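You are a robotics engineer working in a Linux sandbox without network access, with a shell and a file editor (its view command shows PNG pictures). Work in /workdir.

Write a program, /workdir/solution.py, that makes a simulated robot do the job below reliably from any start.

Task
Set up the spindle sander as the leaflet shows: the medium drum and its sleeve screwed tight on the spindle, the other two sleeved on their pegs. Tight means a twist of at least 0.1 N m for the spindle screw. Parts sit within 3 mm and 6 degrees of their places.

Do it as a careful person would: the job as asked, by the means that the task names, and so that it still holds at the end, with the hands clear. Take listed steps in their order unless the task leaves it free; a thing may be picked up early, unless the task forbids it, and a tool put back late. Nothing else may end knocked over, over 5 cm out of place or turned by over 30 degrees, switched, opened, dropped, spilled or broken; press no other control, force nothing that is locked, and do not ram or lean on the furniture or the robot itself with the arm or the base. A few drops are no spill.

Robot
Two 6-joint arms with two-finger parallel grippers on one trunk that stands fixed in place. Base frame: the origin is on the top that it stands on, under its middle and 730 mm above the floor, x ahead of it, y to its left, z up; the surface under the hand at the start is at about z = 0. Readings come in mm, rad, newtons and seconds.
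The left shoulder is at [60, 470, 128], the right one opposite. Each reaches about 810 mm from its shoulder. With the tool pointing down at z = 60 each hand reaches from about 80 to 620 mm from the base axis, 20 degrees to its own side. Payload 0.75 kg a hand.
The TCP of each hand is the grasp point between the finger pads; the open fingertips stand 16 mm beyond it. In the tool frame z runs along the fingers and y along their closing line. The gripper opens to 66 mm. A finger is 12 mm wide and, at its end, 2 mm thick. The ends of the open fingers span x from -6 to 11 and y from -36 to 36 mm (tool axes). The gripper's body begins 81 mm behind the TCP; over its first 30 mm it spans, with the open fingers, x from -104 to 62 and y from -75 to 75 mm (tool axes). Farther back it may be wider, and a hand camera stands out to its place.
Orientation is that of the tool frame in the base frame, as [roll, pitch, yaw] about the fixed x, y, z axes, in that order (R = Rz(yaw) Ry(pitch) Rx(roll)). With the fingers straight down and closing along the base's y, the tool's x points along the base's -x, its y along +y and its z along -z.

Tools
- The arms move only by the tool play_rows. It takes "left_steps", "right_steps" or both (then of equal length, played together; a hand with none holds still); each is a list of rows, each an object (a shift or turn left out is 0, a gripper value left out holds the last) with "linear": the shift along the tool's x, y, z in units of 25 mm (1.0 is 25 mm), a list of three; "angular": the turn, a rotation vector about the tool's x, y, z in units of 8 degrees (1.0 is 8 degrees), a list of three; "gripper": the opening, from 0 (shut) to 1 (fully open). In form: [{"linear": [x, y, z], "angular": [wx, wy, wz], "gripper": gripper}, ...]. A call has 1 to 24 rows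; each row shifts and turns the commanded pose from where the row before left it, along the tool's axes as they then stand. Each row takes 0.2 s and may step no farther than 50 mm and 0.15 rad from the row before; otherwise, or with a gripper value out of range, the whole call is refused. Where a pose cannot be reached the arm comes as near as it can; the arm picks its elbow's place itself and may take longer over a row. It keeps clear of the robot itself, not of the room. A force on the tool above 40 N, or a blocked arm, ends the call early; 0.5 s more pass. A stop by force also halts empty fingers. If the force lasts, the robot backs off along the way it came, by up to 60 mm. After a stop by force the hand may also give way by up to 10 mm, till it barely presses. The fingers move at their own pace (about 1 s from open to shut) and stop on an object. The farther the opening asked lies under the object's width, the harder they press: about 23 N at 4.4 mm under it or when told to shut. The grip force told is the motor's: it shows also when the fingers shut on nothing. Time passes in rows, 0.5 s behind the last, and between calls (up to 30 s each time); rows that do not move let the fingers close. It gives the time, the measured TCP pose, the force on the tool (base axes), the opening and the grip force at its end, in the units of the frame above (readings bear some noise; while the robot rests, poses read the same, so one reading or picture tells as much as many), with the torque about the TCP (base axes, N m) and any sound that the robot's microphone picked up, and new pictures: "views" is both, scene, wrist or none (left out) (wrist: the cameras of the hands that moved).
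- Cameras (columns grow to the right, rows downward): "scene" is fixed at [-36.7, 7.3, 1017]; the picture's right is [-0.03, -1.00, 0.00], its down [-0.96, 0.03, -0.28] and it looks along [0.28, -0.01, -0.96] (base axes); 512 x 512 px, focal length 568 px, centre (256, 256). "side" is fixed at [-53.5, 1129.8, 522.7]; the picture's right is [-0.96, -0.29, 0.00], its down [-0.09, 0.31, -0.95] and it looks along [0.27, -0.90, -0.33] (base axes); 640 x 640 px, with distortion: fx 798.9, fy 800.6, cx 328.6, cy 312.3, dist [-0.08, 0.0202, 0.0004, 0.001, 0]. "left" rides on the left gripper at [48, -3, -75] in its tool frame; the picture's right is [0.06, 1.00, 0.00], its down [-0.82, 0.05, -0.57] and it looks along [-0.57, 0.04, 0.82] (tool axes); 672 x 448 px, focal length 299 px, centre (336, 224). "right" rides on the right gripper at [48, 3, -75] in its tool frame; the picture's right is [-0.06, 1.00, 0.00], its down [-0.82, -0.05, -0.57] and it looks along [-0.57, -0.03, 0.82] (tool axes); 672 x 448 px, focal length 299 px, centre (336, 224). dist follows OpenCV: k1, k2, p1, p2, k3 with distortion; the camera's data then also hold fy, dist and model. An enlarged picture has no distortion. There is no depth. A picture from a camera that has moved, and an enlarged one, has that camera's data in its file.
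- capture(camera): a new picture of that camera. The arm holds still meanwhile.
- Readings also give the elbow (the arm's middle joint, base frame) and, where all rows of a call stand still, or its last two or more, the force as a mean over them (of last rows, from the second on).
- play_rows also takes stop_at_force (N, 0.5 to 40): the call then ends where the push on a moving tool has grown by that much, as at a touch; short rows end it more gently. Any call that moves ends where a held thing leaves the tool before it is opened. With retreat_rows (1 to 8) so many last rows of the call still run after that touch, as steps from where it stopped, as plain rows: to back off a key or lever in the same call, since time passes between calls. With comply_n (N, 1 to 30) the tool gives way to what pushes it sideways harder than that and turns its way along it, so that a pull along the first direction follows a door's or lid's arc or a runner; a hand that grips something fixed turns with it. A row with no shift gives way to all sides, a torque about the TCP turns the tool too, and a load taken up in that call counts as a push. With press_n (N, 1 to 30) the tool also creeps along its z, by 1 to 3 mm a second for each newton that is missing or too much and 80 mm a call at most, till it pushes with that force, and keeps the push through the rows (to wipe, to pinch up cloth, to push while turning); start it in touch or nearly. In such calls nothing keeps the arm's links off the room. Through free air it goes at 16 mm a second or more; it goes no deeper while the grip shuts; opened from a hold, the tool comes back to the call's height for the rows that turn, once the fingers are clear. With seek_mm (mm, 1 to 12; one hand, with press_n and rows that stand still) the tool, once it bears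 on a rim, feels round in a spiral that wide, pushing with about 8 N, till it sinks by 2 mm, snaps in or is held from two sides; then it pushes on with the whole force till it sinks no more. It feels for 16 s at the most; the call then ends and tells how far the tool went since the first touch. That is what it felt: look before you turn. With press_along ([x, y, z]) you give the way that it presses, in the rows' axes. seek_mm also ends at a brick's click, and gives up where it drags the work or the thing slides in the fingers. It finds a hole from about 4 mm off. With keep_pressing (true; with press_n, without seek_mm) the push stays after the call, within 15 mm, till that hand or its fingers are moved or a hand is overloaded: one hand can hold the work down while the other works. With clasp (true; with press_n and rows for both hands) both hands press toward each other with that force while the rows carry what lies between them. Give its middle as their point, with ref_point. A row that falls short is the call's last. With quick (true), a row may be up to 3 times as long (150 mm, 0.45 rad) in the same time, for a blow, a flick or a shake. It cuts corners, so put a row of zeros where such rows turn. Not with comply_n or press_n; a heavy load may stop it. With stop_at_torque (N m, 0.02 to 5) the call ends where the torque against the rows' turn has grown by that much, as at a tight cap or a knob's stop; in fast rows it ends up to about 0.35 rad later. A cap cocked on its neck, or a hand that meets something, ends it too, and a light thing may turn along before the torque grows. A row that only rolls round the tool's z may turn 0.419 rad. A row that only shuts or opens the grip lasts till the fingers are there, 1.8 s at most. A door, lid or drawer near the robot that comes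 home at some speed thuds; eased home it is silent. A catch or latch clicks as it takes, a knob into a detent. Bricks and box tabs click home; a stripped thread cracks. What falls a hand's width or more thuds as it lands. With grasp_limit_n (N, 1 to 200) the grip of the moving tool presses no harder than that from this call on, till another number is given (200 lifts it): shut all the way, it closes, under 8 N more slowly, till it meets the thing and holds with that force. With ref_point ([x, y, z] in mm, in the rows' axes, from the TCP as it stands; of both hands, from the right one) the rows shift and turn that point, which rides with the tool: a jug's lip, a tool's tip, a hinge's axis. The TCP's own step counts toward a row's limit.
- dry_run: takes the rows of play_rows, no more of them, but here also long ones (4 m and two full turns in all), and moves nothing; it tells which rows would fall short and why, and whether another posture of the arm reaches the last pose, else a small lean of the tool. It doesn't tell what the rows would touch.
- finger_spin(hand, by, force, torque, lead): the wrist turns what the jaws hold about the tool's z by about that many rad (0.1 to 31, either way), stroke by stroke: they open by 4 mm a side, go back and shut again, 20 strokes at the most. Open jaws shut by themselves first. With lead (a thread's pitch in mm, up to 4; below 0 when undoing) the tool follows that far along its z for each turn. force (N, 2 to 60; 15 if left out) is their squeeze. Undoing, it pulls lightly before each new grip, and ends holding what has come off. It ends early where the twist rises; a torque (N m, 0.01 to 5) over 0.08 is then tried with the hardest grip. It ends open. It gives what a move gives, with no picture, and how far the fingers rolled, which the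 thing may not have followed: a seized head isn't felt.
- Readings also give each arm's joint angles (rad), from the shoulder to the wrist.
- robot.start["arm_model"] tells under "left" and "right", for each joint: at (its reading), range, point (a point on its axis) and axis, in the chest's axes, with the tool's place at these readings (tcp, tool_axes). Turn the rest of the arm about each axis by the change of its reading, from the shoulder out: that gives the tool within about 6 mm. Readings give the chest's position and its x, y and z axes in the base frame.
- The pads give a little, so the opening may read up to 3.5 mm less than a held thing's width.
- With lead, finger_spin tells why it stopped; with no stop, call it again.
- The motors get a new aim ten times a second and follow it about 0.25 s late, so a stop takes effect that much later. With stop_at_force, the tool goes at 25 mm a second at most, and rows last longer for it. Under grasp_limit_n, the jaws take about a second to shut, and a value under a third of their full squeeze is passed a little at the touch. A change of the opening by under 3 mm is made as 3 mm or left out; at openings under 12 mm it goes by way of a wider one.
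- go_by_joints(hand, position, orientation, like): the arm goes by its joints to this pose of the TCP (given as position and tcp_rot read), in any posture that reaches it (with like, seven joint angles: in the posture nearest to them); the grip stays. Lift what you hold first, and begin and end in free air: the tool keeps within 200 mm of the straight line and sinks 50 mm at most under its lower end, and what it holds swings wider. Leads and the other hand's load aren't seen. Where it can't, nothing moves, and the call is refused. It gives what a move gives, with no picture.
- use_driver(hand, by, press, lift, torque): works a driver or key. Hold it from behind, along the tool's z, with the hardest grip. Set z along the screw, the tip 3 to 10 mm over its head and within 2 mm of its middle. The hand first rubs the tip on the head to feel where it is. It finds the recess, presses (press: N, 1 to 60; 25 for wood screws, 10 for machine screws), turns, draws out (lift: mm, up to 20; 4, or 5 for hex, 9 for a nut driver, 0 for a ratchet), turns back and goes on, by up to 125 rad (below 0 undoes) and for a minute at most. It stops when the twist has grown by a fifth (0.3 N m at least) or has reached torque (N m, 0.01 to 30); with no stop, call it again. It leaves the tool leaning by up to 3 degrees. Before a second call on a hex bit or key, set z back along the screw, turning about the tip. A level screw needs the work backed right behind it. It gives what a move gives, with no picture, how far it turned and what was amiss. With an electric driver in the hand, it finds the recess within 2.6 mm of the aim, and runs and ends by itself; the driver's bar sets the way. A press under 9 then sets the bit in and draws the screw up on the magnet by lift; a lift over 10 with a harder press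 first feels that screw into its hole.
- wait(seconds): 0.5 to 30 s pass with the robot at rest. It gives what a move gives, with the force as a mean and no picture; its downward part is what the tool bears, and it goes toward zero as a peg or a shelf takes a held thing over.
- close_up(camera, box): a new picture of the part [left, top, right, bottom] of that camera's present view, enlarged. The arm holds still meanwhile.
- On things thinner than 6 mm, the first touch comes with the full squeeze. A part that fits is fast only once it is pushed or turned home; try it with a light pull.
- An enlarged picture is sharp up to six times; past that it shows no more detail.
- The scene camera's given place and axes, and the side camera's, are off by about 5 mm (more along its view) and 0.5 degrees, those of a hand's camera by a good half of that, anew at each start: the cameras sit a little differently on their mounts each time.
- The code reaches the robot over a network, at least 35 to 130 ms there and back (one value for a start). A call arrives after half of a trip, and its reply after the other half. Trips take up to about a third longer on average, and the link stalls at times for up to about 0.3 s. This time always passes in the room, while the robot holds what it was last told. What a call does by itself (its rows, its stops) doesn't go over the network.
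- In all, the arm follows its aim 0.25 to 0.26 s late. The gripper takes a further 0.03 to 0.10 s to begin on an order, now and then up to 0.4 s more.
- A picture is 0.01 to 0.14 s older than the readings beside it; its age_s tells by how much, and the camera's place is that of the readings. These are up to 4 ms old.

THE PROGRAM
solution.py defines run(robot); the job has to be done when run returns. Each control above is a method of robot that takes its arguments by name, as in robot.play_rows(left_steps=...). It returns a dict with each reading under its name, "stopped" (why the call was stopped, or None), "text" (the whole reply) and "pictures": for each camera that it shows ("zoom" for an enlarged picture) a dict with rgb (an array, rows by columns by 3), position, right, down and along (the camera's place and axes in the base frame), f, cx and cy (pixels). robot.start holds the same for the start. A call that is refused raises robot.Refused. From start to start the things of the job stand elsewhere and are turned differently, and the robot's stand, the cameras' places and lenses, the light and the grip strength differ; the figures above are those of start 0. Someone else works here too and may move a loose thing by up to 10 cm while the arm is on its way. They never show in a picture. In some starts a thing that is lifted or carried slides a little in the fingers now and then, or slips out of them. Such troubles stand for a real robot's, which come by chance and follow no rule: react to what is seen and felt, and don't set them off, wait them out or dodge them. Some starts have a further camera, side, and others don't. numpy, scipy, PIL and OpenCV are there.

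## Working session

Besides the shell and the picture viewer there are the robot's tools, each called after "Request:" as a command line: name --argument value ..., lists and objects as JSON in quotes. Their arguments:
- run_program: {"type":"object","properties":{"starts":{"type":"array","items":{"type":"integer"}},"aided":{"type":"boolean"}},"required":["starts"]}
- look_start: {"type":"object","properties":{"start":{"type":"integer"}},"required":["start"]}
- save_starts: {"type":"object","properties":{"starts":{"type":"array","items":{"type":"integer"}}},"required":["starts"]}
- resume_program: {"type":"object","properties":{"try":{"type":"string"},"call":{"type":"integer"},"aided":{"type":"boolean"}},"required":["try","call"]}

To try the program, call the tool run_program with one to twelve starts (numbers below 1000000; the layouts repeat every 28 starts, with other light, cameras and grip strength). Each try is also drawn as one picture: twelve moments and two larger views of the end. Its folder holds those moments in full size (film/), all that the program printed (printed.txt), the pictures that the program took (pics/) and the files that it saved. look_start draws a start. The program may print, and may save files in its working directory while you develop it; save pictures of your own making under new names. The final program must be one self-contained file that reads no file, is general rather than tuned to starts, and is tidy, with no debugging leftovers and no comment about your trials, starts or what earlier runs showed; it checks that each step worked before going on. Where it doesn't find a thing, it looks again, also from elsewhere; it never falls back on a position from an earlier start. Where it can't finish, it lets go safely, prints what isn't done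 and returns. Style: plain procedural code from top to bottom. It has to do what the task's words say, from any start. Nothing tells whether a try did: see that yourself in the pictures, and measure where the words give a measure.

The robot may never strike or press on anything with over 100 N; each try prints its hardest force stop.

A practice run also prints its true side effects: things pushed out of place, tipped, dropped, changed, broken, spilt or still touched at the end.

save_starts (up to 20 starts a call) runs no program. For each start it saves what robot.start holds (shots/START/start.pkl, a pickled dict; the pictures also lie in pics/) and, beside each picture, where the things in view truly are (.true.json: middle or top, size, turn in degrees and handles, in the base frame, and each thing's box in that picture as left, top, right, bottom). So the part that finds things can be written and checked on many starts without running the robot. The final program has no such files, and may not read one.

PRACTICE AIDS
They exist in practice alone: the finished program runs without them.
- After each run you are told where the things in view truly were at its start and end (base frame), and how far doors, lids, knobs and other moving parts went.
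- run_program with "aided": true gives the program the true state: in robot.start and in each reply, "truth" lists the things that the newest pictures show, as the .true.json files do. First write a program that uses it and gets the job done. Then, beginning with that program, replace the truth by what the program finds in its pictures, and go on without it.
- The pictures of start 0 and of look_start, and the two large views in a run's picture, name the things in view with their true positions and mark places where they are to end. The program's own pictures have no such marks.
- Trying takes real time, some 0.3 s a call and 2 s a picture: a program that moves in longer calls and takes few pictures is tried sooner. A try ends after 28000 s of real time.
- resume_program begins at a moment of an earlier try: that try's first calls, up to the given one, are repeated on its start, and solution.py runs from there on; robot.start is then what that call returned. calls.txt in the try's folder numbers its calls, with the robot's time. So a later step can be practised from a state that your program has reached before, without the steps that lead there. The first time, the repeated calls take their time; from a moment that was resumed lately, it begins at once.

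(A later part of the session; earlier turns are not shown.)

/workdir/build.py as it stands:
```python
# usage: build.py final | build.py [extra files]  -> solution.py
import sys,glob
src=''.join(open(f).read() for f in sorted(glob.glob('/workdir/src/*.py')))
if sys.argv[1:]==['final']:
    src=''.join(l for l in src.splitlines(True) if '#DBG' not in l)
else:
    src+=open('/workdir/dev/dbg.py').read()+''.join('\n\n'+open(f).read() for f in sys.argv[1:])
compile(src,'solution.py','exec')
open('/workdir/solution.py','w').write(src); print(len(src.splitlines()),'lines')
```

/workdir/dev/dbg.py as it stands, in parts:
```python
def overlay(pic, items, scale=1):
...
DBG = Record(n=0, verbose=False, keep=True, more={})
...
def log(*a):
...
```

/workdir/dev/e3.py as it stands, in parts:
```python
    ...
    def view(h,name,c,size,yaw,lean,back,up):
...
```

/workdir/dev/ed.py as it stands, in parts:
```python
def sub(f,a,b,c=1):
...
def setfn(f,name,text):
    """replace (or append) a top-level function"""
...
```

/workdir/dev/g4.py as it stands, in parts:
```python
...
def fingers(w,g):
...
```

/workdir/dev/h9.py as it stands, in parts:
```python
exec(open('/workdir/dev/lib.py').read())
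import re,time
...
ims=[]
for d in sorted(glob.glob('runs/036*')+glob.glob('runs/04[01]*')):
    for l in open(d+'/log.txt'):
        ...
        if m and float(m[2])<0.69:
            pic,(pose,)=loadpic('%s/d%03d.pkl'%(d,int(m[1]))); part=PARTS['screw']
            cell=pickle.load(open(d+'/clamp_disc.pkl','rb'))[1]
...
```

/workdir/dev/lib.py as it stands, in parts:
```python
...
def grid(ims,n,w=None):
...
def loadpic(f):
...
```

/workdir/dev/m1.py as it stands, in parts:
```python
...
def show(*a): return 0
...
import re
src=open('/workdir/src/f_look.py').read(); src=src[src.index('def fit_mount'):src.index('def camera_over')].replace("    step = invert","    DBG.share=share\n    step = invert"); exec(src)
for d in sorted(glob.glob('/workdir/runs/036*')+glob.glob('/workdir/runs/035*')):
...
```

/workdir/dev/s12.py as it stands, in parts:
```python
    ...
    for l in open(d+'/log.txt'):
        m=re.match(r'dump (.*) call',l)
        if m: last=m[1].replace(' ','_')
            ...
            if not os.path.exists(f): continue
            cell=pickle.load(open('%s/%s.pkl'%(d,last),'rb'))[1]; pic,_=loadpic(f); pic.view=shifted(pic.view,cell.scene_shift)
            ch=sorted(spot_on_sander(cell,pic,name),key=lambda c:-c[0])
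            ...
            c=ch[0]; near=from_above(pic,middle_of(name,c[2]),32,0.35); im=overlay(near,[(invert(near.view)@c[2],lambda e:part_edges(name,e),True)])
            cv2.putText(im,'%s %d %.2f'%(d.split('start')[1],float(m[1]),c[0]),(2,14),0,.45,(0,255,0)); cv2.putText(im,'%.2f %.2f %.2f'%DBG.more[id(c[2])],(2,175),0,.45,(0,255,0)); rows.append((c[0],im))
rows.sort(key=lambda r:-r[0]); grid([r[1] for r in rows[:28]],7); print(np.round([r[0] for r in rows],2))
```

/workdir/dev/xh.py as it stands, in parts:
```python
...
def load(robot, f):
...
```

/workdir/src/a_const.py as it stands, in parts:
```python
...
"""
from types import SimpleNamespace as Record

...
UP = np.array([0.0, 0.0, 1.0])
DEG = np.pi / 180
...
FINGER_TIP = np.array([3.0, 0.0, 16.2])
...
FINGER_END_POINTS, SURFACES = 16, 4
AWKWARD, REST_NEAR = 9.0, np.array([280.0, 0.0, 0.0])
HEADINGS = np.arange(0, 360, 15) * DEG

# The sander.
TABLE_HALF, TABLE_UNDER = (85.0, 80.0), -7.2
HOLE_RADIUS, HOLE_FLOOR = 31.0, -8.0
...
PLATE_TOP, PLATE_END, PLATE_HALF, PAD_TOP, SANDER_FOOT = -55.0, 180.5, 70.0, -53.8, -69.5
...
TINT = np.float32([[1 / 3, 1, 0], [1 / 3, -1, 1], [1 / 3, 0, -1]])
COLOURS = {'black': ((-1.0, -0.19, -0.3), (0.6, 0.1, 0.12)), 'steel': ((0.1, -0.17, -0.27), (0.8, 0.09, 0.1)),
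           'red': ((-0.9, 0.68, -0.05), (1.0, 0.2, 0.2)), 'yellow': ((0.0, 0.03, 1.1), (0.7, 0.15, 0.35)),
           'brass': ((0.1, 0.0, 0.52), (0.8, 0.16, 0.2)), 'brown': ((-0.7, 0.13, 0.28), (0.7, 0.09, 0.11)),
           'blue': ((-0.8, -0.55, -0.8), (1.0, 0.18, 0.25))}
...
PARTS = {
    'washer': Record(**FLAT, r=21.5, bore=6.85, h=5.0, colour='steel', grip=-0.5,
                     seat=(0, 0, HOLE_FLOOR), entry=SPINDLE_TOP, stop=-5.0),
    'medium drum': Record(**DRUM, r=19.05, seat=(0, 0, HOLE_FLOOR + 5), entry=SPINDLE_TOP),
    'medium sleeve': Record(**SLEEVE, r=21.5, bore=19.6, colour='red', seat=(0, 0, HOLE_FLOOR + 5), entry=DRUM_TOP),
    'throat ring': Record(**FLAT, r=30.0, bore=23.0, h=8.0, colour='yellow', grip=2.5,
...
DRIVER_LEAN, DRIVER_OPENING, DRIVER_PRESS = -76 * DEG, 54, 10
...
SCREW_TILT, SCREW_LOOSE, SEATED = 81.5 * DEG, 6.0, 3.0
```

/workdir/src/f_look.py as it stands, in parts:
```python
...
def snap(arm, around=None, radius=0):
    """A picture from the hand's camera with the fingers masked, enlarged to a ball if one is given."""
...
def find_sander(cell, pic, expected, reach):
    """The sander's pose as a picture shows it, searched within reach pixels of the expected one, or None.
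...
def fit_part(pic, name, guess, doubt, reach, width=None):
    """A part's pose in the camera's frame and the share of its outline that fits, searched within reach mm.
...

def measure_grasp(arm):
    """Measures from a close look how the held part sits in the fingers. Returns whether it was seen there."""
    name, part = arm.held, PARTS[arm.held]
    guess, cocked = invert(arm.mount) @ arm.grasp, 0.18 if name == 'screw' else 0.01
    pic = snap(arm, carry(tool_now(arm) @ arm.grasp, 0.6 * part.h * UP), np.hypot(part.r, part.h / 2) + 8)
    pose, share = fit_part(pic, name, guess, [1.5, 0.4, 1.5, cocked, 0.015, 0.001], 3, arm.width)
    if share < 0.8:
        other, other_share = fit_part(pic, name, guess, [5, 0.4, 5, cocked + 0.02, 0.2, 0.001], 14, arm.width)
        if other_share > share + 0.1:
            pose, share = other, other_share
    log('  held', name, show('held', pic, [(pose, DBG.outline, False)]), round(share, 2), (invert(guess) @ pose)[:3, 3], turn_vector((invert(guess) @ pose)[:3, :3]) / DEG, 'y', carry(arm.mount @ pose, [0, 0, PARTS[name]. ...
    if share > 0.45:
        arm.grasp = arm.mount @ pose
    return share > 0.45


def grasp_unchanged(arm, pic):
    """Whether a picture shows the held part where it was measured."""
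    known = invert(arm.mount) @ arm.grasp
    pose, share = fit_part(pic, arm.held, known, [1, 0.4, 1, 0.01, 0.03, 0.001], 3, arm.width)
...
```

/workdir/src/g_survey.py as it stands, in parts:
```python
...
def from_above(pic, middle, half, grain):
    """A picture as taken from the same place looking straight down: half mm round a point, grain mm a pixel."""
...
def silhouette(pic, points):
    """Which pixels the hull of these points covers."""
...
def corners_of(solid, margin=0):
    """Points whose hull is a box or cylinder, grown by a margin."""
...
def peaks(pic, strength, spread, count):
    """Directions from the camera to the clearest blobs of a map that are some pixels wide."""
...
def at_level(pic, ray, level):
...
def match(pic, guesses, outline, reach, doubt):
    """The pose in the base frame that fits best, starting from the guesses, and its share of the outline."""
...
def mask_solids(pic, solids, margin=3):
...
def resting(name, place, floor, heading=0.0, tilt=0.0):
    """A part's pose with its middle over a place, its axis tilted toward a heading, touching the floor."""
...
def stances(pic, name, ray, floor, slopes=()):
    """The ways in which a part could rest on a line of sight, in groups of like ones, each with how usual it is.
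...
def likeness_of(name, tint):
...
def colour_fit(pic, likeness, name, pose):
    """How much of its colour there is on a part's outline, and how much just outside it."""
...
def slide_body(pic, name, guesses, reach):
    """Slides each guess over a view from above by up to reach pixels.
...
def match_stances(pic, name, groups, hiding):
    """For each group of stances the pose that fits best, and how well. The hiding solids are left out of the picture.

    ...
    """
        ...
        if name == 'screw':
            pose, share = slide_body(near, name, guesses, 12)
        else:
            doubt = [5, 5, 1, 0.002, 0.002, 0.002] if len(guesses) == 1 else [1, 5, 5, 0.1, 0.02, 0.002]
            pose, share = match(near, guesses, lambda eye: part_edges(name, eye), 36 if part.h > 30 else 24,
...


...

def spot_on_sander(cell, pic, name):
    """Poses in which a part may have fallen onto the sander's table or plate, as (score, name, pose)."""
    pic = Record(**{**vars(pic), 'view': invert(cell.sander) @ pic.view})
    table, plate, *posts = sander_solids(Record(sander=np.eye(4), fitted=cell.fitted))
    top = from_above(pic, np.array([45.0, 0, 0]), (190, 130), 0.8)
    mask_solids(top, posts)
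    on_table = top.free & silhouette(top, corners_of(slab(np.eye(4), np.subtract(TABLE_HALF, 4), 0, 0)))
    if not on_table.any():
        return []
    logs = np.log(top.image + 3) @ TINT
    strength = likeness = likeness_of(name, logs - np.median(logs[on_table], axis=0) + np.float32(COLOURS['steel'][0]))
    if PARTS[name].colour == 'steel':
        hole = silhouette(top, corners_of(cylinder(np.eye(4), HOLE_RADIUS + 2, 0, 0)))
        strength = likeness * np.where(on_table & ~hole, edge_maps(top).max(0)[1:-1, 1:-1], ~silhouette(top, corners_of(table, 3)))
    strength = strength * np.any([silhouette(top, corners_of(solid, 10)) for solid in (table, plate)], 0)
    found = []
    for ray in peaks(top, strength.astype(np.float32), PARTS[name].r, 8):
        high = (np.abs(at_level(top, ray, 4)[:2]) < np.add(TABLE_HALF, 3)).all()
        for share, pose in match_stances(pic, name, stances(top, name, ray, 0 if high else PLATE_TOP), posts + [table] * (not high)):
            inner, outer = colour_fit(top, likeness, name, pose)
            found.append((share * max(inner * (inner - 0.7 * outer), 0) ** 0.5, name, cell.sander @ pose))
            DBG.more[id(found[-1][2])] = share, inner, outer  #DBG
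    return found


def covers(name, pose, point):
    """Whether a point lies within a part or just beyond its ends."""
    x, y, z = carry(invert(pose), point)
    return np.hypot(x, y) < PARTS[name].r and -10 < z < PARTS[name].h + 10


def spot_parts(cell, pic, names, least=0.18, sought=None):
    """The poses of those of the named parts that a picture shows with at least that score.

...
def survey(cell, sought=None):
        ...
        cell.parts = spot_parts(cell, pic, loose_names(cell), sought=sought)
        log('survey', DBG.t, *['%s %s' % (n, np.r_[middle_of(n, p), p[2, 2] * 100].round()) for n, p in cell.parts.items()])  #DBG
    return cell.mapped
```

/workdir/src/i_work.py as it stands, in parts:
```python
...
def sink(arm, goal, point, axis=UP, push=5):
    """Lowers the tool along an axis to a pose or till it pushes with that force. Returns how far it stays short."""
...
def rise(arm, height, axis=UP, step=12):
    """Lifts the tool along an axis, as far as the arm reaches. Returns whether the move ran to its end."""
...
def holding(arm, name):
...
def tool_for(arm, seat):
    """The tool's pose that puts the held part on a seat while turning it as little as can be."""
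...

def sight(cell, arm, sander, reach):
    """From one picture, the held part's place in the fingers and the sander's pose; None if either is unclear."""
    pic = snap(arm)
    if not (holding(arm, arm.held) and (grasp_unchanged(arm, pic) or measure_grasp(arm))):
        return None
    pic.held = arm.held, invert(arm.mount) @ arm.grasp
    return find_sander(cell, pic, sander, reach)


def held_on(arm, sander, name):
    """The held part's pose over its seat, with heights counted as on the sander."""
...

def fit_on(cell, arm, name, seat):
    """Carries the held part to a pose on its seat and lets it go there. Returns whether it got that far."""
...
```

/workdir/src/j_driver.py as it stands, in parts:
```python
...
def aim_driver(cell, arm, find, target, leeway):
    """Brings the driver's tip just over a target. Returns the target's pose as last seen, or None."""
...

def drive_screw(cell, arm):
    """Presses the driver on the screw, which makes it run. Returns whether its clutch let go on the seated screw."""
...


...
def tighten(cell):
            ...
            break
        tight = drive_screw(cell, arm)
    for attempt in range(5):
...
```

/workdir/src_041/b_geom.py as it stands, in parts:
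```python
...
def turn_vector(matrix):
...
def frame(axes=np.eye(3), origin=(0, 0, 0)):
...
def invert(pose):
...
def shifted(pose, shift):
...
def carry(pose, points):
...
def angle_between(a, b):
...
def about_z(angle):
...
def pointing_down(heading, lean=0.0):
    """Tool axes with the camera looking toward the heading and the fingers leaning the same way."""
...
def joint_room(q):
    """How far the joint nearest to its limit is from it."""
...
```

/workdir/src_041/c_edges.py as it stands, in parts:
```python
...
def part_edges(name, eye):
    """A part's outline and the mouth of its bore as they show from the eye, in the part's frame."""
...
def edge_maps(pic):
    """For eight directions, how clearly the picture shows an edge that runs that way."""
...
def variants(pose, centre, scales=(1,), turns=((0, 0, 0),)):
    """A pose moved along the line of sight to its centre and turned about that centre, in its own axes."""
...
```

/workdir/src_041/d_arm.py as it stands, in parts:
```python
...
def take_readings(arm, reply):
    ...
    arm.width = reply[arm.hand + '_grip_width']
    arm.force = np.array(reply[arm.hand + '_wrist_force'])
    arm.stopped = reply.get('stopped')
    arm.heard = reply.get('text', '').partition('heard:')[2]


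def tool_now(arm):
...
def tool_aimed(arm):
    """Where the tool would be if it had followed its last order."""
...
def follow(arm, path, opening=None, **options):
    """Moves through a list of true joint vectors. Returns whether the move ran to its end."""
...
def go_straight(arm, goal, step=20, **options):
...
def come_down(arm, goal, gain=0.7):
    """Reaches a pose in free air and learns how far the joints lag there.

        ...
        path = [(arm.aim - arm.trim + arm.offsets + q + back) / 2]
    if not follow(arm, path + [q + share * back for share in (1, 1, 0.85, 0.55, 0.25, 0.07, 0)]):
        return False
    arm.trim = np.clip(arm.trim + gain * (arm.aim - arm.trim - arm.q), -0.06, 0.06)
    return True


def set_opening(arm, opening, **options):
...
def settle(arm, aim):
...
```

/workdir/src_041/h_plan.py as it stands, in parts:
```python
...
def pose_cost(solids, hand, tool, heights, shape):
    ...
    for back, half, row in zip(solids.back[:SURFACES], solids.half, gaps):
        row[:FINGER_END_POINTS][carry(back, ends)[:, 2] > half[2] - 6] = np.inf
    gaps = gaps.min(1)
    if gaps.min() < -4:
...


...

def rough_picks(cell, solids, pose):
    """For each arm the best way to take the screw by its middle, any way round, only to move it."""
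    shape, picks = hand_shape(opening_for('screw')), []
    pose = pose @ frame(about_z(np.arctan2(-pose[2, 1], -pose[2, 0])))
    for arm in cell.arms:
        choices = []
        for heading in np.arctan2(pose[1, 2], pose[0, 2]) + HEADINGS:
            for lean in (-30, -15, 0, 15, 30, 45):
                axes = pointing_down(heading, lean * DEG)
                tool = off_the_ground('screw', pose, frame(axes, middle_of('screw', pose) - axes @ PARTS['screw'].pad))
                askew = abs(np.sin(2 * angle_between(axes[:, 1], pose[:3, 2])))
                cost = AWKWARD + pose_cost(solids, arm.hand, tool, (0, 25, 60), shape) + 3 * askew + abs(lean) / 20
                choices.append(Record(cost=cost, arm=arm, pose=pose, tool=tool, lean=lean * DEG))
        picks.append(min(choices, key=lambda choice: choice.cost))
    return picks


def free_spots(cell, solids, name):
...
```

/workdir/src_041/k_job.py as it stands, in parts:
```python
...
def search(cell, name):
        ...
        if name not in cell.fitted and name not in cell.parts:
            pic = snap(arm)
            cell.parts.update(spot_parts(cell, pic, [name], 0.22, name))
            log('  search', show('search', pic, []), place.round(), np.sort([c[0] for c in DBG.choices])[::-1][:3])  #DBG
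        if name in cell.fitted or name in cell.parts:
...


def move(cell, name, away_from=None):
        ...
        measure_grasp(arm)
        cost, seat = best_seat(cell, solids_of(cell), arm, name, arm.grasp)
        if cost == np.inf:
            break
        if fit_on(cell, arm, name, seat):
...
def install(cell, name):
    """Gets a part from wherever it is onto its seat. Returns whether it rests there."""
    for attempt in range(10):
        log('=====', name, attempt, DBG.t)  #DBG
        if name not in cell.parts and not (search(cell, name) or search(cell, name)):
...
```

View /workdir/v/m.png

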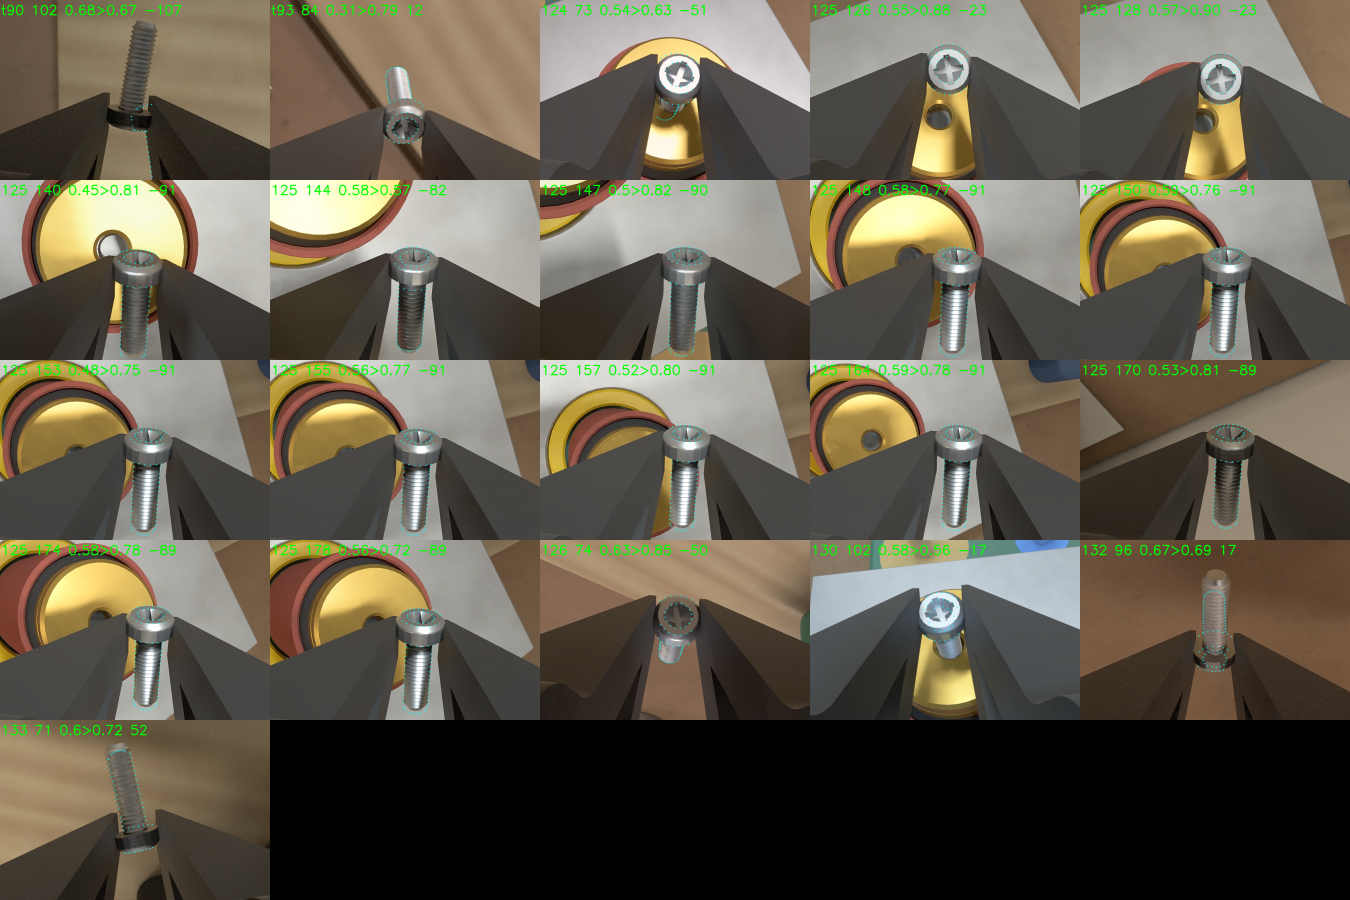

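```bash
cd /workdir && cat dev/x21.py; cat runs/043_start132/log.txt | grep -v "driver\|head\|travel" | tail -25 | cut -c1-150; grep -h " press" runs/040_start120/log.txt runs/041_start13[0-4]/log.txt | cut -c1-130; cat dev/k3.py
```

```text
def run(robot):
    robot = Counter(robot); cell = load(robot, RESUME); arm = cell.arms[1]
    take_readings(arm, robot.start); arm.aim = arm.q + arm.trim
    arm.grasp = invert(grasp_pose('driver', DRIVER_LEAN))
    def rep(t): print(t, DBG.t, arm.force, DBG.reply['right_torque'], (tool_now(arm) @ arm.grasp)[:3, 3], turn_vector(tool_now(arm)[:3, :3] @ R0.T) / DEG, arm.stopped or '', arm.heard)
    R0 = tool_now(arm)[:3, :3]; rep('start')
    if MODE == 1:
        for k in range(2):
            take_readings(arm, robot.play_rows(right_steps=[{}] * 12, comply_n=1)); rep('comply')
    if MODE == 2:
        for k in range(6):
            if DBG.reply['right_torque'][2] < 0.1: break
            go_straight(arm, tool_aimed(arm) @ arm.grasp @ frame(about_z(2 * DEG)) @ invert(arm.grasp), 8); rep('unwind')
    for k in range(6):
        go_straight(arm, shifted(tool_aimed(arm), 15 * UP), 8); rep('rise')
 press [-3.67  7.28 -6.65] [3.4 0.4 7.6] [-0.03, -0.32, 0.04]  528.1
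 press [-4.26  6.51 -6.71] [2.1 0.3 8.8] [-0.11, -0.08, 0.03]  532.8
 press [-4.74  6.9  -6.69] [3.6 0.5 8. ] [0.07, -0.47, -0.02]  537.4
 press [-5.61  6.78 -6.79] [2.3 1.6 9.3] [-0.18, -0.19, 0.02]  542.0
 press [-10.67  -8.53  -8.3 ] [-0.3  0.8 12.2] [-0.24, 0.42, 0.05]  546.6
 press [-12.59  -8.66  -7.36] [-0.5 -0.9 12.6] [0.22, 0.24, 0.07]  551.2
 press [-1.14  5.28 -5.69] [-0.7 -0.1  6.2] [-0.16, 0.01, 0.02]  590.2
 press [-1.5   6.61 -9.35] [-0.8 -1.6  8.7] [-0.19, 0.09, 0.34]  594.9
 press [-1.31  7.11 -9.41] [-0.2 -0.7  8.5] [-0.09, 0.11, 0.16]  click 599.5
 press [ 5.01 -2.02 -7.37] [ 1.1 -0.7  7.5] [-0.32, 0.28, 0.07]  670.6
 press [  6.    -2.29 -10.5 ] [ 0.5 -1.2  8.1] [-0.29, 0.17, 0.36]  click 675.2
 press [-2.05  3.88 -4.88] [-0.5 -1.9  7.8] [-0.36, 0.22, 0.06]  529.9
 press [-2.64  5.09 -8.68] [-0.4 -1.3  8.8] [-0.41, 0.03, 0.34]  click 534.5
 press [-5.29 -1.77 -5.59] [0.4 2.3 7.2] [-0.2, 0.16, -0.02]  804.7
 press [-6.98 -1.47 -9.75] [0.3 1.9 7.5] [-0.22, 0.16, 0.52]  click 809.2
 press [-3.18 -5.74 -8.76] [1.3 0.7 8.2] [-0.39, 0.06, 0.03]  551.2
 press [ -3.36  -6.37 -13.18] [-1.2 -1.   9.1] [-0.46, 0.06, 0.15]  click 555.8
 press [-5.52 -0.38 -6.91] [1.1 0.8 7. ] [-0.12, 0.16, 0.06]  497.5
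 press [ -6.98  -1.03 -11.56] [2.  1.2 8.4] [-0.21, 0.17, 0.42]  502.1
 press [ -7.5   -0.46 -11.2 ] [1.4 0.3 8. ] [0.11, -0.06, 0.41]  click 506.7
exec(open('/workdir/dev/k2.py').read().split("if __name__")[0])
import time
log=lambda *a: None
def offline(i):
    cell,T=mkcell(i)
    if not hasattr(cell,'board'):
        d=T.get('tool block') or T['electric cross screwdriver']; R=about_z((d['yaw']+90)*DEG); cell.board=frame(R,np.r_[d['centre'][:2],12]-R@TOOL_BLOCK)
    cell.stand=cell.driver=stand_on(cell.board); cell.shunned=[]; cell.misses={n:[] for n in PARTS}
    S=pickle.load(open('/workdir/shots/0/start.pkl','rb'))
    for a in cell.arms: a.camera=as_picture(S['pictures'][a.hand]); a.mount=nominal_mount(a.hand); a.held=None; a.q=joints_of(a.hand,frame(pointing_down(0),SHOULDER[a.hand]+PARKED)); a.offsets=np.zeros(6)
    f=glob.glob('/workdir/runs/*_start%d/bench*.pkl'%(i+28))
    if f:
        c=f'/workdir/dev/cache{i}.pkl'
        if not glob.glob(c):
            pic=loadpic(f[-1])[0]; s=spot_sander(cell,pic); d=cell.sander[:3,3]-s[:3,3]; pic.view=shifted(pic.view,d*[1,1,0]); cell.sander=shifted(s,d*[1,1,0]); b,cell.leaflet=spot_board(cell,pic)
            cell.parts=spot_parts(cell,pic,list(PARTS)); pickle.dump((cell.sander,cell.leaflet,cell.parts),open(c,'wb'))
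        cell.sander,cell.leaflet,cell.parts=pickle.load(open(c,'rb'))
    return cell
if __name__=='__main__':
  for i in map(int,sys.argv[1:]):
    cell=offline(i); out=[]
    for n in PARTS:
        t=time.time(); p=plan_move(cell,n); s=''
        if p.cost==np.inf: s='NONE'
        else:
            s='%s%d:%.0f'%(p.arm.hand[0],round(p.lean/DEG),p.cost)
            if p.rest is not None:
                cell.parts[n]=p.rest; q=plan_move(cell,n); s+='>(%d,%d)%s%d:%.0f[%ds]'%(*p.rest[:2,3],q.arm.hand[0],round(q.lean/DEG),q.cost,time.time()-t)
        out.append(s); cell.parts.pop(n); cell.fitted.append(n)
    print(i,*out,flush=True)cat: runs/043_start132/log.txt: No such file or directory
```

```bash
cd /workdir && cat > /tmp/e4.py <<'EOF'
exec(open('/workdir/dev/ed.py').read())
# --- held screw
setfn('src/f_look.py','measure_grasp','''
def measure_grasp(arm):
    """Measures from a close look how the held part sits in the fingers. Returns whether it was seen there."""
    name, part = arm.held, PARTS[arm.held]
    guess, cocked = invert(arm.mount) @ arm.grasp, 0.18 if name == 'screw' else 0.01
    pic = snap(arm, carry(tool_now(arm) @ arm.grasp, 0.6 * part.h * UP), np.hypot(part.r, part.h / 2) + 8)
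    pose, share = fit_part(pic, name, guess, [1.5, 0.4, 1.5, cocked, 0.015, 0.001], 3, arm.width)
    if share < 0.8:
        swivels = range(-60, 61, 20) if name == 'screw' and share < 0.7 else [0]
        starts = variants(guess, part.grip * UP, turns=[(0, angle * DEG, 0) for angle in swivels])
        other = max((fit_part(pic, name, start, [5, 0.4, 5, cocked + 0.02, 0.2, 0.001], 14, arm.width)
                     for start in starts), key=lambda found: found[1])
        if other[1] > share + 0.1:
            pose, share = other
    log('  held', name, show('held', pic, [(pose, DBG.outline, False)]), round(share, 2), (invert(guess) @ pose)[:3, 3], turn_vector((invert(guess) @ pose)[:3, :3]) / DEG, 'y', carry(arm.mount @ pose, [0, 0, PARTS[name].grip])[1].round(2))  #DBG
    if share > 0.45:
        arm.grasp = arm.mount @ pose
    return share > 0.45
''')
setfn('src/i_work.py','sight','''
def sight(cell, arm, sander, reach):
    """The sander's pose from a new picture; None if that is unclear or the held part has turned or gone."""
    pic, axis = snap(arm), arm.grasp[:3, 2]
    held = holding(arm, arm.held) and (grasp_unchanged(arm, pic) or measure_grasp(arm))
    if not held or angle_between(axis, arm.grasp[:3, 2]) > 8 * DEG:
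        return None
    pic.held = arm.held, invert(arm.mount) @ arm.grasp
    return find_sander(cell, pic, sander, reach)
''')
s=open('/workdir/src/i_work.py').read(); s=s[:s.index('def fit_on')]
s+='''def enter(cell, arm, name):
    """Guides the held part's lower end over its post. Returns the sander's pose as last seen, or None on failure."""
    part, sander = PARTS[name], cell.sander
    for attempt, (height, gain, reach) in enumerate([(20, 1.0, 24), (9, 0.8, 6)] + [(4.5, 0.6, 0)] * 14, -2):
        if not come_down(arm, tool_for(arm, seat_pose(sander, name, part.entry + height)), gain):
            return None
        sander = sight(cell, arm, sander, reach)
        if sander is None:
            return None
        miss = np.hypot(*held_on(arm, sander, name)[:2, 3])
        if attempt >= 0: over = held_on(arm, sander, name); log(' hover', over[:3, 3] - part.entry * UP, over[:2, 2] / DEG, arm.force)  #DBG
        if attempt > 1 and miss > 8:
            return None
        if attempt >= 0 and miss < 0.7 + 0.05 * attempt:
            level = max(release_level(name, arm.grasp), part.entry - 6)
            sink(arm, tool_for(arm, seat_pose(sander, name, level)), arm.grasp[:3, 3], sander[:3, 2])
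            sander = sight(cell, arm, sander, 0)
            if sander is not None: over = held_on(arm, sander, name); log(' entered', over[:3, 3] - part.entry * UP, over[:2, 2] / DEG, arm.force)  #DBG
            if sander is None or held_on(arm, sander, name)[2, 3] < min(level + 3.2, part.entry - 0.5):
                return sander
    return None


def fit_on(cell, arm, name, seat):
    """Carries the held part to a pose on its seat and lets it go there. Returns whether it got that far."""
    part, axis = PARTS[name], cell.sander[:3, 2]
    above = shifted(seat, (part.entry + 35 - release_level(name, arm.grasp)) * axis) @ invert(arm.grasp)
    sander = enter(cell, arm, name) if travel(cell, arm, above) else None
    if sander is None:
        return False
    level = release_level(name, arm.grasp)
    goal, deep = tool_for(arm, seat_pose(sander, name, level)), held_on(arm, sander, name)[2, 3] > level + 10
    if deep and not go_straight(arm, shifted(goal, 6 * axis), 5, stop_at_force=18):
        return False
    short = sink(arm, goal, arm.grasp[:3, 3], axis)
    over = held_on(arm, sander, name); log(' down', round(short, 1), over[:3, 3] - part.seat[2] * UP, over[:2, 2] / DEG, arm.force)  #DBG
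    if short > 8:
        return False
    set_opening(arm, 2 * part.r + 6)
    arm.held = None
    tip = carry(invert(sander) @ tool_now(arm), FINGER_TIP)
    rise(arm, max(part.entry, part.seat[2] + part.h) + 25 - tip[2], axis)
    return True
'''
open('/workdir/src/i_work.py','w').write(s)
sub('src/k_job.py',"""        cost, seat = best_seat(cell, solids_of(cell), arm, name, arm.grasp)
        if cost == np.inf:
""","""        lean = np.arctan2(-arm.grasp[0, 2], -arm.grasp[2, 2])
        cost, seat = best_seat(cell, solids_of(cell), arm, name, arm.grasp)
        if cost == np.inf or all(abs(lean - usual) > 6 * DEG for usual, _ in fitting_leans(name)):
""")
sub('src/k_job.py',"for attempt in range(10):\n        log('=====', name","for attempt in range(16):\n        log('=====', name")
# --- come_down
sub('src/d_arm.py',"""    if not follow(arm, path + [q + share * back for share in (1, 1, 0.85, 0.55, 0.25, 0.07, 0)]):
        return False
""","""    path += [q + share * back for share in (1, 1, 0.85, 0.55, 0.25, 0.07, 0)]
    if joint_room(q) < -0.06 or not follow(arm, path):
        log('REFUSE', joint_room(q))  #DBG
        return False
    if np.abs(arm.aim - arm.q).max() > 0.12:
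        log('ADRIFT down', (arm.aim - arm.q) / DEG)  #DBG
        arm.aim, arm.adrift = arm.q.copy(), True
        return False
""")
sub('src/d_arm.py',"Reaches a pose in free air and learns how far the joints lag there.","Reaches a pose in free air and learns how far the joints lag there. Returns whether it got there.")
sub('src/d_arm.py',"""    arm.force = np.array(reply[arm.hand + '_wrist_force'])
""","""    arm.force = np.array(reply[arm.hand + '_wrist_force'])
    arm.torque = np.array(reply[arm.hand + '_torque'])
""")
# --- board edge
sub('src/h_plan.py',"""        row[:FINGER_END_POINTS][carry(back, ends)[:, 2] > half[2] - 6] = np.inf
""","""        if carry(back, ends)[:, 2].min() > half[2] - 6:
            row[:FINGER_END_POINTS] = np.inf
""")
setfn('src/h_plan.py','rough_picks','''
def rough_picks(cell, solids, pose):
    """For each arm the best way to take the screw by its middle, any way round, only to move it."""
    shape, picks = hand_shape(opening_for('screw')), []
    pose = pose @ frame(about_z(np.arctan2(-pose[2, 1], -pose[2, 0])))
    for arm in cell.arms:
        choices = []
        for heading, lean, aside in product(np.arctan2(pose[1, 2], pose[0, 2]) + HEADINGS, ROUGH_LEANS, (0, -3.5, 3.5)):
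            axes = pointing_down(heading, lean)
            pad = np.add(PARTS['screw'].pad, [aside - 1, 0, 0])
            tool = off_the_ground('screw', pose, frame(axes, middle_of('screw', pose) - axes @ pad))
            askew = abs(np.sin(2 * angle_between(axes[:, 1], pose[:3, 2])))
            cost = pose_cost(solids, arm.hand, tool, (0, 25, 60), shape) + 3 * (askew + abs(lean)) + abs(aside) / 5
            choices.append(Record(cost=AWKWARD + cost, arm=arm, pose=pose, tool=tool, lean=lean))
        picks.append(min(choices, key=lambda choice: choice.cost))
    return picks
''')
sub('src/a_const.py',"from types import","from itertools import product\nfrom types import")
sub('src/a_const.py',"HEADINGS = np.arange(0, 360, 15) * DEG\n","HEADINGS = np.arange(0, 360, 15) * DEG\nROUGH_LEANS = np.array([-30, -20, -12, -6, 0, 6, 12, 20, 30, 45]) * DEG\n")
# --- driver
setfn('src/j_driver.py','drive_screw','''
def press_driver(arm, head, force):
    """Presses the driver on the screw, which makes it run, while it gets on. Returns whether its clutch let go."""
    depths = [-np.inf] * 2
    for spell in range(6):
        take_readings(arm, arm.robot.play_rows(**{arm.hand + '_steps': [{}] * 20}, press_n=force,
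                                               press_along=(-arm.grasp[:3, 2]).tolist()))
        tip = carry(invert(head) @ tool_now(arm), arm.grasp[:3, 3])
        log(' press', tip, arm.force, arm.torque, arm.heard, DBG.t)  #DBG
        depths.append(-tip[2])
        if 'click' in arm.heard or arm.stopped or depths[-1] < depths[-3] + 0.6 or np.linalg.norm(tip) > 28:
            break
    return 'click' in arm.heard


def drive_screw(cell, arm, force):
    """Runs the screw home and draws the driver off it. Returns whether the clutch let go on the seated screw."""
    head = aim_driver(cell, arm, find_head, seat_pose(cell.sander, 'screw') @ frame(origin=(PARTS['screw'].h + 4) * UP), 0.7)
    if head is None:
        return False
    axis = head[:3, 2]
    sink(arm, tool_for(arm, shifted(head, -2 * axis)), arm.grasp[:3, 3], axis)
    slack = arm.torque @ axis
    clicked = press_driver(arm, head, force)
    for step in range(5):
        if arm.torque @ axis > slack + 0.12:
            go_straight(arm, tool_aimed(arm) @ arm.grasp @ frame(about_z(DEG)) @ invert(arm.grasp), 8)
            log(' unwind', round(slack, 2), arm.torque, arm.heard)  #DBG
    for step in range(12):
        if carry(invert(head) @ tool_now(arm), arm.grasp[:3, 3])[2] < 22:
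            go_straight(arm, shifted(tool_aimed(arm), 15 * axis), 8)
    settle(arm, arm.q)
    log(' settled', (arm.q - arm.aim) / DEG, DBG.t)  #DBG
    return clicked
''')
sub('src/j_driver.py',"tight = drive_screw(cell, arm)","tight = drive_screw(cell, arm, DRIVER_PRESS + attempt)")
# --- perched parts
setfn('src/g_survey.py','spot_on_sander','''
def spot_on_sander(cell, pic, name):
    """Poses in which a part may have fallen onto the sander's table or plate, as (score, name, pose).

    A view from close by also shows whether it is caught on the top of its post.
    """
    part, pic = PARTS[name], Record(**{**vars(pic), 'view': invert(cell.sander) @ pic.view})
    table, plate, *posts = sander_solids(Record(sander=np.eye(4), fitted=cell.fitted))
    top = from_above(pic, np.array([45.0, 0, 0]), (190, 130), 0.8)
    bare = Record(**{**vars(top), 'free': top.free.copy()})
    mask_solids(bare, posts)
    on_table = bare.free & silhouette(top, corners_of(table, -4))
    if not on_table.any():
        return []
    logs = np.log(top.image + 3) @ TINT
    strength = likeness = likeness_of(name, logs - np.median(logs[on_table], axis=0) + np.float32(COLOURS['steel'][0]))
    if part.colour == 'steel':
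        on_table &= ~silhouette(top, corners_of(cylinder(np.eye(4), HOLE_RADIUS + 2, 0, 0)))
        strength = likeness * np.where(on_table, edge_maps(bare).max(0)[1:-1, 1:-1], ~silhouette(top, corners_of(table, 3)))
    strength = strength * np.any([silhouette(top, corners_of(solid, 10)) for solid in (table, plate)], 0)
    places = [(ray, 0, posts) if (np.abs(at_level(top, ray, 4)[:2]) < np.add(TABLE_HALF, 3)).all() else
              (ray, PLATE_TOP, [*posts, table]) for ray in peaks(bare, strength.astype(np.float32), part.r, 8)]
    if pic.view[2, 3] < 400:
        places += [(np.r_[part.seat[:2], part.entry + part.h / 2] - pic.view[:3, 3], part.entry - drop, [])
                   for drop in (0, 8, 16) if drop < part.r]
    found = []
    for ray, floor, hiding in places:
        for share, pose in match_stances(pic, name, stances(top, name, ray, floor), hiding):
            inner, outer = colour_fit(top, likeness, name, pose)
            found.append((share * max(inner * (inner - 0.7 * outer), 0) ** 0.5, name, cell.sander @ pose))
            DBG.more[id(found[-1][2])] = share, inner, outer  #DBG
    return found
''')
sub('src/g_survey.py',"""            pose, share = slide_body(near, name, guesses, 12)
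""","""            pose, share = slide_body(near, name, guesses, 12)
            share = (share - 0.2) / 0.6
""")
EOF
python3 /tmp/e4.py && ./lgq 041_start138 "throat ring" "" | head -30; ls runs/041_start138 | tail -32 | tr '\n' ' '
```

```text
===== throat ring 0 429.6
plan throat ring 8.5 left 0 429.6 [  0.     0.     1.   248.15  -0.77  12.  ]
  part throat ring 93 0.92 [371.67 262.32  27.3 ] [-0.69  0.72  2.19] [-0.03 -0.    1.  ]
  part throat ring 94 0.97 [372.48 261.95  26.72] [-0.62  1.41  0.72] [0. 0. 1.]
  part throat ring 95 0.97 [371.6  261.71  26.78] [-0.88 -0.24  0.05] [0.01 0.   1.  ]
  at grasp [ 2.83 -1.27  0.42] [-0.6  1.2  1.2] 459.1
  width -1.6 30.7
  held throat ring 96 0.98 [0.15 0.1  0.18] [ 0.06 -0.18 -0.  ] y 0.1
put down throat ring [248.15  -0.77  12.  ] [0. 0. 1.] 0.6402252442810217
===== throat ring 1 481.3
plan throat ring 2.7 right 0 481.3 
  part throat ring 97 0.92 [251.85  -1.86  15.04] [-0.03 -1.66  0.03] [0. 0. 1.]
  part throat ring 98 0.97 [252.29  -0.54  15.94] [ 1.57 -0.28 -0.06] [0. 0. 1.]
  part throat ring 99 0.98 [251.83  -0.49  16.2 ] [-0.46  0.05  0.26] [-0.  0.  1.]
  at grasp [-1.34 -0.12  0.12] [0.8 1.  1.3] 509.4
  width -1.8 30.8
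  held throat ring 100 0.94 [-0.36 -0.11 -0.21] [-0.19 -0.24  0.  ] y -0.1
STOP 531.5 right stopped in row 8 (right hand): the held thing left the tool; the commanded pose is now the measured one
===== throat ring 2 536.4
  post throat ring 105 0.42 [ 1.13 -1.08  0.77] [0.42 0.33 0.3  0.33 0.36] [ 0.8  3.   6.7  8.9 13.4]
  not on post True
  search 106 [ 232. -294.   81.] [0.03 0.02 0.01]
  search 107 [ 352. -256.   12.] [0.02 0.01 0.01]
  search 108 [ 272. -418.   12.] [0.01 0.01 0.01]
  search 109 [ 188. -151.   11.] [0.01 0.01 0.01]
  search 110 [ 114. -332.   11.] [0.01 0.01 0.01]
  search 111 [464. 319.  12.] [0.01 0.01 0.01]
  search 112 [208. 438.  12.] [0.05 0.02 0.01]
  search 113 [109. 193.  12.] [0.02 0.01 0.01]
  search 114 [499.  -9.  12.] [0.01 0.01 0.01]
d112_search.jpg d113_search.jpg d114_search.jpg d115_search.jpg d116_search.jpg d117_search.jpg d118.pkl d118_sander.jpg d119.pkl d119_post.jpg d120_search.jpg d121_search.jpg d122_search.jpg d123_search.jpg d124_search.jpg d125_search.jpg d126_search.jpg d127_search.jpg d128_search.jpg d129_search.jpg d130_search.jpg d131_search.jpg film film.png log.txt medium_drum.pkl medium_sleeve.pkl pics printed.txt ready.pkl solution.py washer.pkl 
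```

```bash
cd /workdir && cat > dev/s13.py <<'EOF'
exec(open('/workdir/dev/lib.py').read())
import re,os,time
def log(*a): pass
ims=[]
for d in sorted(glob.glob('runs/036*')+glob.glob('runs/04[01]*')):
    last='ready'; L=open(d+'/log.txt').read().splitlines()
    for k,l in enumerate(L):
        m=re.match(r'dump (.*) call',l)
        if m: last=m[1].replace(' ','_')
        m=re.match(r'  post (.*?) (\d+) ',l)
        if m and (L[k+1].startswith('  not on post') or (last=='ready' and d[-1] in '12')):
            name=m[1]; cell=pickle.load(open('%s/%s.pkl'%(d,last),'rb'))[1]; pic,_=loadpic('%s/d%03d.pkl'%(d,int(m[2])-1)); t0=time.time()
            ch=sorted(spot_on_sander(cell,pic,name),key=lambda c:-c[0]); c=ch[0]
            im=overlay(pic,[(invert(pic.view)@c[2],lambda e:part_edges(name,e),True)])
            cv2.putText(im,'%s %s %.2f'%(d.split('start')[1],name,c[0]),(2,30),0,1,(0,255,0),2); cv2.putText(im,'%.2f %.2f %.2f'%DBG.more[id(c[2])],(2,435),0,1,(0,255,0),2); ims.append(im)
            print(d,name,round(c[0],2),middle_of(name,invert(cell.sander)@c[2]),round(np.arccos(c[2][2,2])/DEG),round(time.time()-t0,1))
grid(ims[:16],4,336)
EOF
python3 dev/s13.py
```

```text
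runs/036_start86 small sleeve 0.04 [160.22 -32.4  -39.56] 93 0.5
runs/036_start87 large sleeve 0.02 [108.38  71.99 -27.16] 90 1.0
runs/036_start87 small sleeve 0.05 [138.42 -41.45 -20.44] 0 0.3
runs/036_start91 washer 0.2 [38.25 57.51 20.15] 61 0.9
runs/036_start92 washer 0.18 [ 1.43 -1.58 64.65] 0 1.0
runs/040_start122 washer 0.2 [38.19 -7.05 19.7 ] 67 0.8
runs/040_start125 throat ring 0.01 [-110.86 -100.32  -26.48] 57 0.8
runs/040_start125 screw 0.03 [ 16.06 -36.84   8.  ] 178 1.8
runs/041_start130 throat ring 0.01 [134.14  31.44 -51.46] 1 0.8
runs/041_start131 washer 0.18 [ 3.41 -9.62 57.2 ] 1 0.7
runs/041_start132 washer 0.34 [-70.5   65.24  15.27] 43 0.9
runs/041_start134 large sleeve 0.01 [185.11  61.51 -20.52] 0 0.9
runs/041_start135 throat ring 0.01 [-0.49 -0.51 56.92] 7 0.8
runs/041_start137 throat ring 0.01 [ 1.7  -2.19 55.07] 0 0.8
runs/041_start138 throat ring 0.17 [-3.33  4.06 66.58] 22 0.5
runs/041_start138 throat ring 0.14 [-2.85  3.67 64.79] 21 0.6
```

View /workdir/v/m.png

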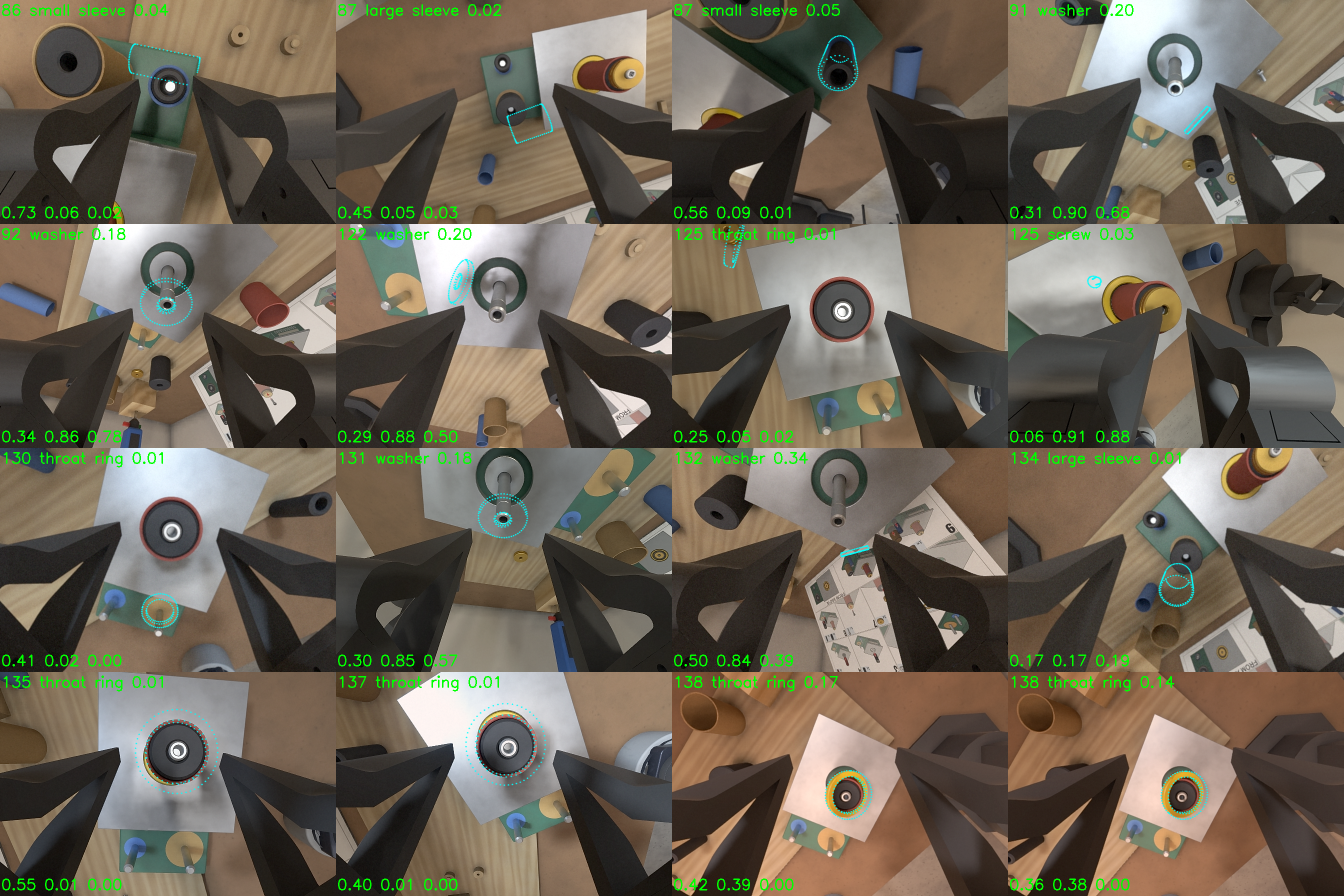

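```bash
cd /workdir && cat > /tmp/e5.py <<'EOF'
exec(open('/workdir/dev/ed.py').read())
sub('src/k_job.py',"""            pic = snap(arm)
            cell.parts.update(spot_parts(cell, pic, [name], 0.22, name))
            log('  search', show('search', pic, []), place""","""            pic = snap(arm, place, 120 if place is seat else 0)
            cell.parts.update(spot_parts(cell, pic, [name], 0.18, name))
            best = max(DBG.choices, key=lambda c: c[0], default=(0, 0, np.eye(4)))  #DBG
            log('  search', show('search', pic, [(invert(pic.view) @ best[2], lambda e: part_edges(name, e), True)]), place""")
sub('src/g_survey.py',"""        log('survey', DBG.t,""","""        if sought: log('  scores', sought, [(round(c[0], 2), *middle_of(sought, c[2]).round()) for c in sorted([c for c in DBG.choices if c[1] == sought], key=lambda c: -c[0])[:3]])  #DBG
        log('survey', DBG.t,""")
EOF
python3 /tmp/e5.py; cat > dev/xd.py <<'EOF'
# practice harness: lets go of things at awkward places to exercise the recovery
_enter, _aim = enter, aim_driver
DBG.dropped = set()
def rng_for(cell, name):
    return np.random.default_rng(int(abs(cell.sander[0, 3]) * 10) + len(name) * 1000 + SEED)
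def enter(cell, arm, name):
    rng = rng_for(cell, name)
    if name in DBG.dropped or name not in DROP or rng.random() > DROP[name]:
        return _enter(cell, arm, name)
    DBG.dropped.add(name); part = PARTS[name]; a = rng.random() * 2 * np.pi
    far = rng.random() < FAR; d = rng.uniform(52, 62) if far else rng.uniform(1.5, 5)
    for h in (20, 9):
        come_down(arm, tool_for(arm, seat_pose(cell.sander, name, part.entry + h)), 1.0)
    s = sight(cell, arm, cell.sander, 24); s = cell.sander if s is None else s
    come_down(arm, tool_for(arm, shifted(seat_pose(s, name, part.entry + 4), d * np.array([np.cos(a), np.sin(a), 0]))), 0.8)
    log('DROP', name, round(d, 1), DBG.t); set_opening(arm, 66)
    return None
def aim_driver(cell, arm, find, target, leeway):
    rng = rng_for(cell, 'driver')
    if 'driver' in DBG.dropped or rng.random() > DROP.get('driver', 0):
        return _aim(cell, arm, find, target, leeway)
    DBG.dropped.add('driver'); f = rng.uniform(0.15, 1)
    tool = tool_aimed(arm); tip = (tool @ arm.grasp)[:3, 3]
    travel(cell, arm, shifted(tool, f * (target[:3, 3] + 30 * UP - tip)))
    log('DROP driver', round(f, 2), DBG.t); set_opening(arm, 66)
    return None
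EOF
cat > dev/res.py <<'EOF'
RESUME=None
SEED=0; FAR=0.6
DROP={'washer':1,'medium drum':.3,'medium sleeve':.3,'throat ring':.6,'clamp disc':.6,'screw':1,'driver':0,'large drum':.3,'small drum':.3,'large sleeve':.3,'small sleeve':.3}
EOF
python3 build.py dev/res.py dev/xh.py dev/xd.py; cat > dev/k4.py <<'EOF'
exec(open('/workdir/dev/lib.py').read())
import time
log=lambda *a: None
cell=pickle.load(open('runs/041_start137/clamp_disc.pkl','rb'))[1]
for off in (-3,0,3,6):
    h=np.arctan2(-cell.board[1,1],-cell.board[0,1])
    for hh in (h,h+0.3,h+np.pi):
        p=carry(cell.board,[160+7.5+off,-60,0]); cell.parts['screw']=resting('screw',p,0,hh,SCREW_TILT); t=time.time(); pl=plan_move(cell,'screw')
        print(off,p,round(pl.cost,1),*([pl.arm.hand,round(pl.lean/DEG),carry(invert(pl.tool),middle_of('screw',pl.pose)),pl.tool[:3,1],pl.tool[:3,2]] if pl.cost<np.inf else []),round(time.time()-t))
EOF
python3 dev/k4.py
```

```text
2357 lines
-3 [517.27 -57.53  12.  ] 27.7 right -12 [-0.5 -0.  13. ] [ 0.24 -0.97  0.  ] [ 0.2   0.05 -0.98] 2
-3 [517.27 -57.53  12.  ] 26.6 right -12 [-0.5  0.  13. ] [ 0.28 -0.96  0.  ] [ 0.2   0.06 -0.98] 2
-3 [517.27 -57.53  12.  ] 27.1 right -12 [-0.5 -0.  13. ] [ 0.24 -0.97  0.  ] [ 0.2   0.05 -0.98] 2
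0 [520.27 -57.58  12.  ] 28.3 right -12 [-0.5  0.  13. ] [ 0.24 -0.97  0.  ] [ 0.2   0.05 -0.98] 2
0 [520.27 -57.58  12.  ] 27.1 right -12 [-0.5  0.  13. ] [ 0.28 -0.96  0.  ] [ 0.2   0.06 -0.98] 2
0 [520.27 -57.58  12.  ] 27.7 right -12 [-0.5 -0.  13. ] [ 0.24 -0.97  0.  ] [ 0.2   0.05 -0.98] 2
3 [523.27 -57.64  12.  ] 28.5 right 12 [ 3. -0. 13.] [-0.69  0.72  0.  ] [ 0.15  0.14 -0.98] 2
3 [523.27 -57.64  12.  ] 27.8 right -12 [-0.5  0.  13. ] [ 0.28 -0.96  0.  ] [ 0.2   0.06 -0.98] 2
3 [523.27 -57.64  12.  ] 28.8 right 12 [ 3. -0. 13.] [-0.69  0.72  0.  ] [ 0.15  0.14 -0.98] 2
6 [526.27 -57.69  12.  ] 29.0 right 20 [ 6.5  0.  13. ] [-0.69  0.72  0.  ] [ 0.25  0.24 -0.94] 2
6 [526.27 -57.69  12.  ] 28.4 right 20 [ 6.5 -0.  13. ] [-0.72  0.69  0.  ] [ 0.24  0.25 -0.94] 2
6 [526.27 -57.69  12.  ] 29.4 right 20 [ 6.5 -0.  13. ] [-0.69  0.72  0.  ] [ 0.25  0.24 -0.94] 2
```

```bash
cd /workdir && grep "^dump" runs/041_start137/log.txt | tail -1; cp dev/res.py dev/res_drop.py; echo "RESUME='/workdir/runs/041_start137/clamp_disc.pkl'" > dev/res.py; python3 - <<'EOF'
import pickle,sys
exec(open('/workdir/dev/lib.py').read())
EOF
python3 build.py dev/res.py dev/xh.py
```

```text
dump clamp disc call 271
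2327 lines
```

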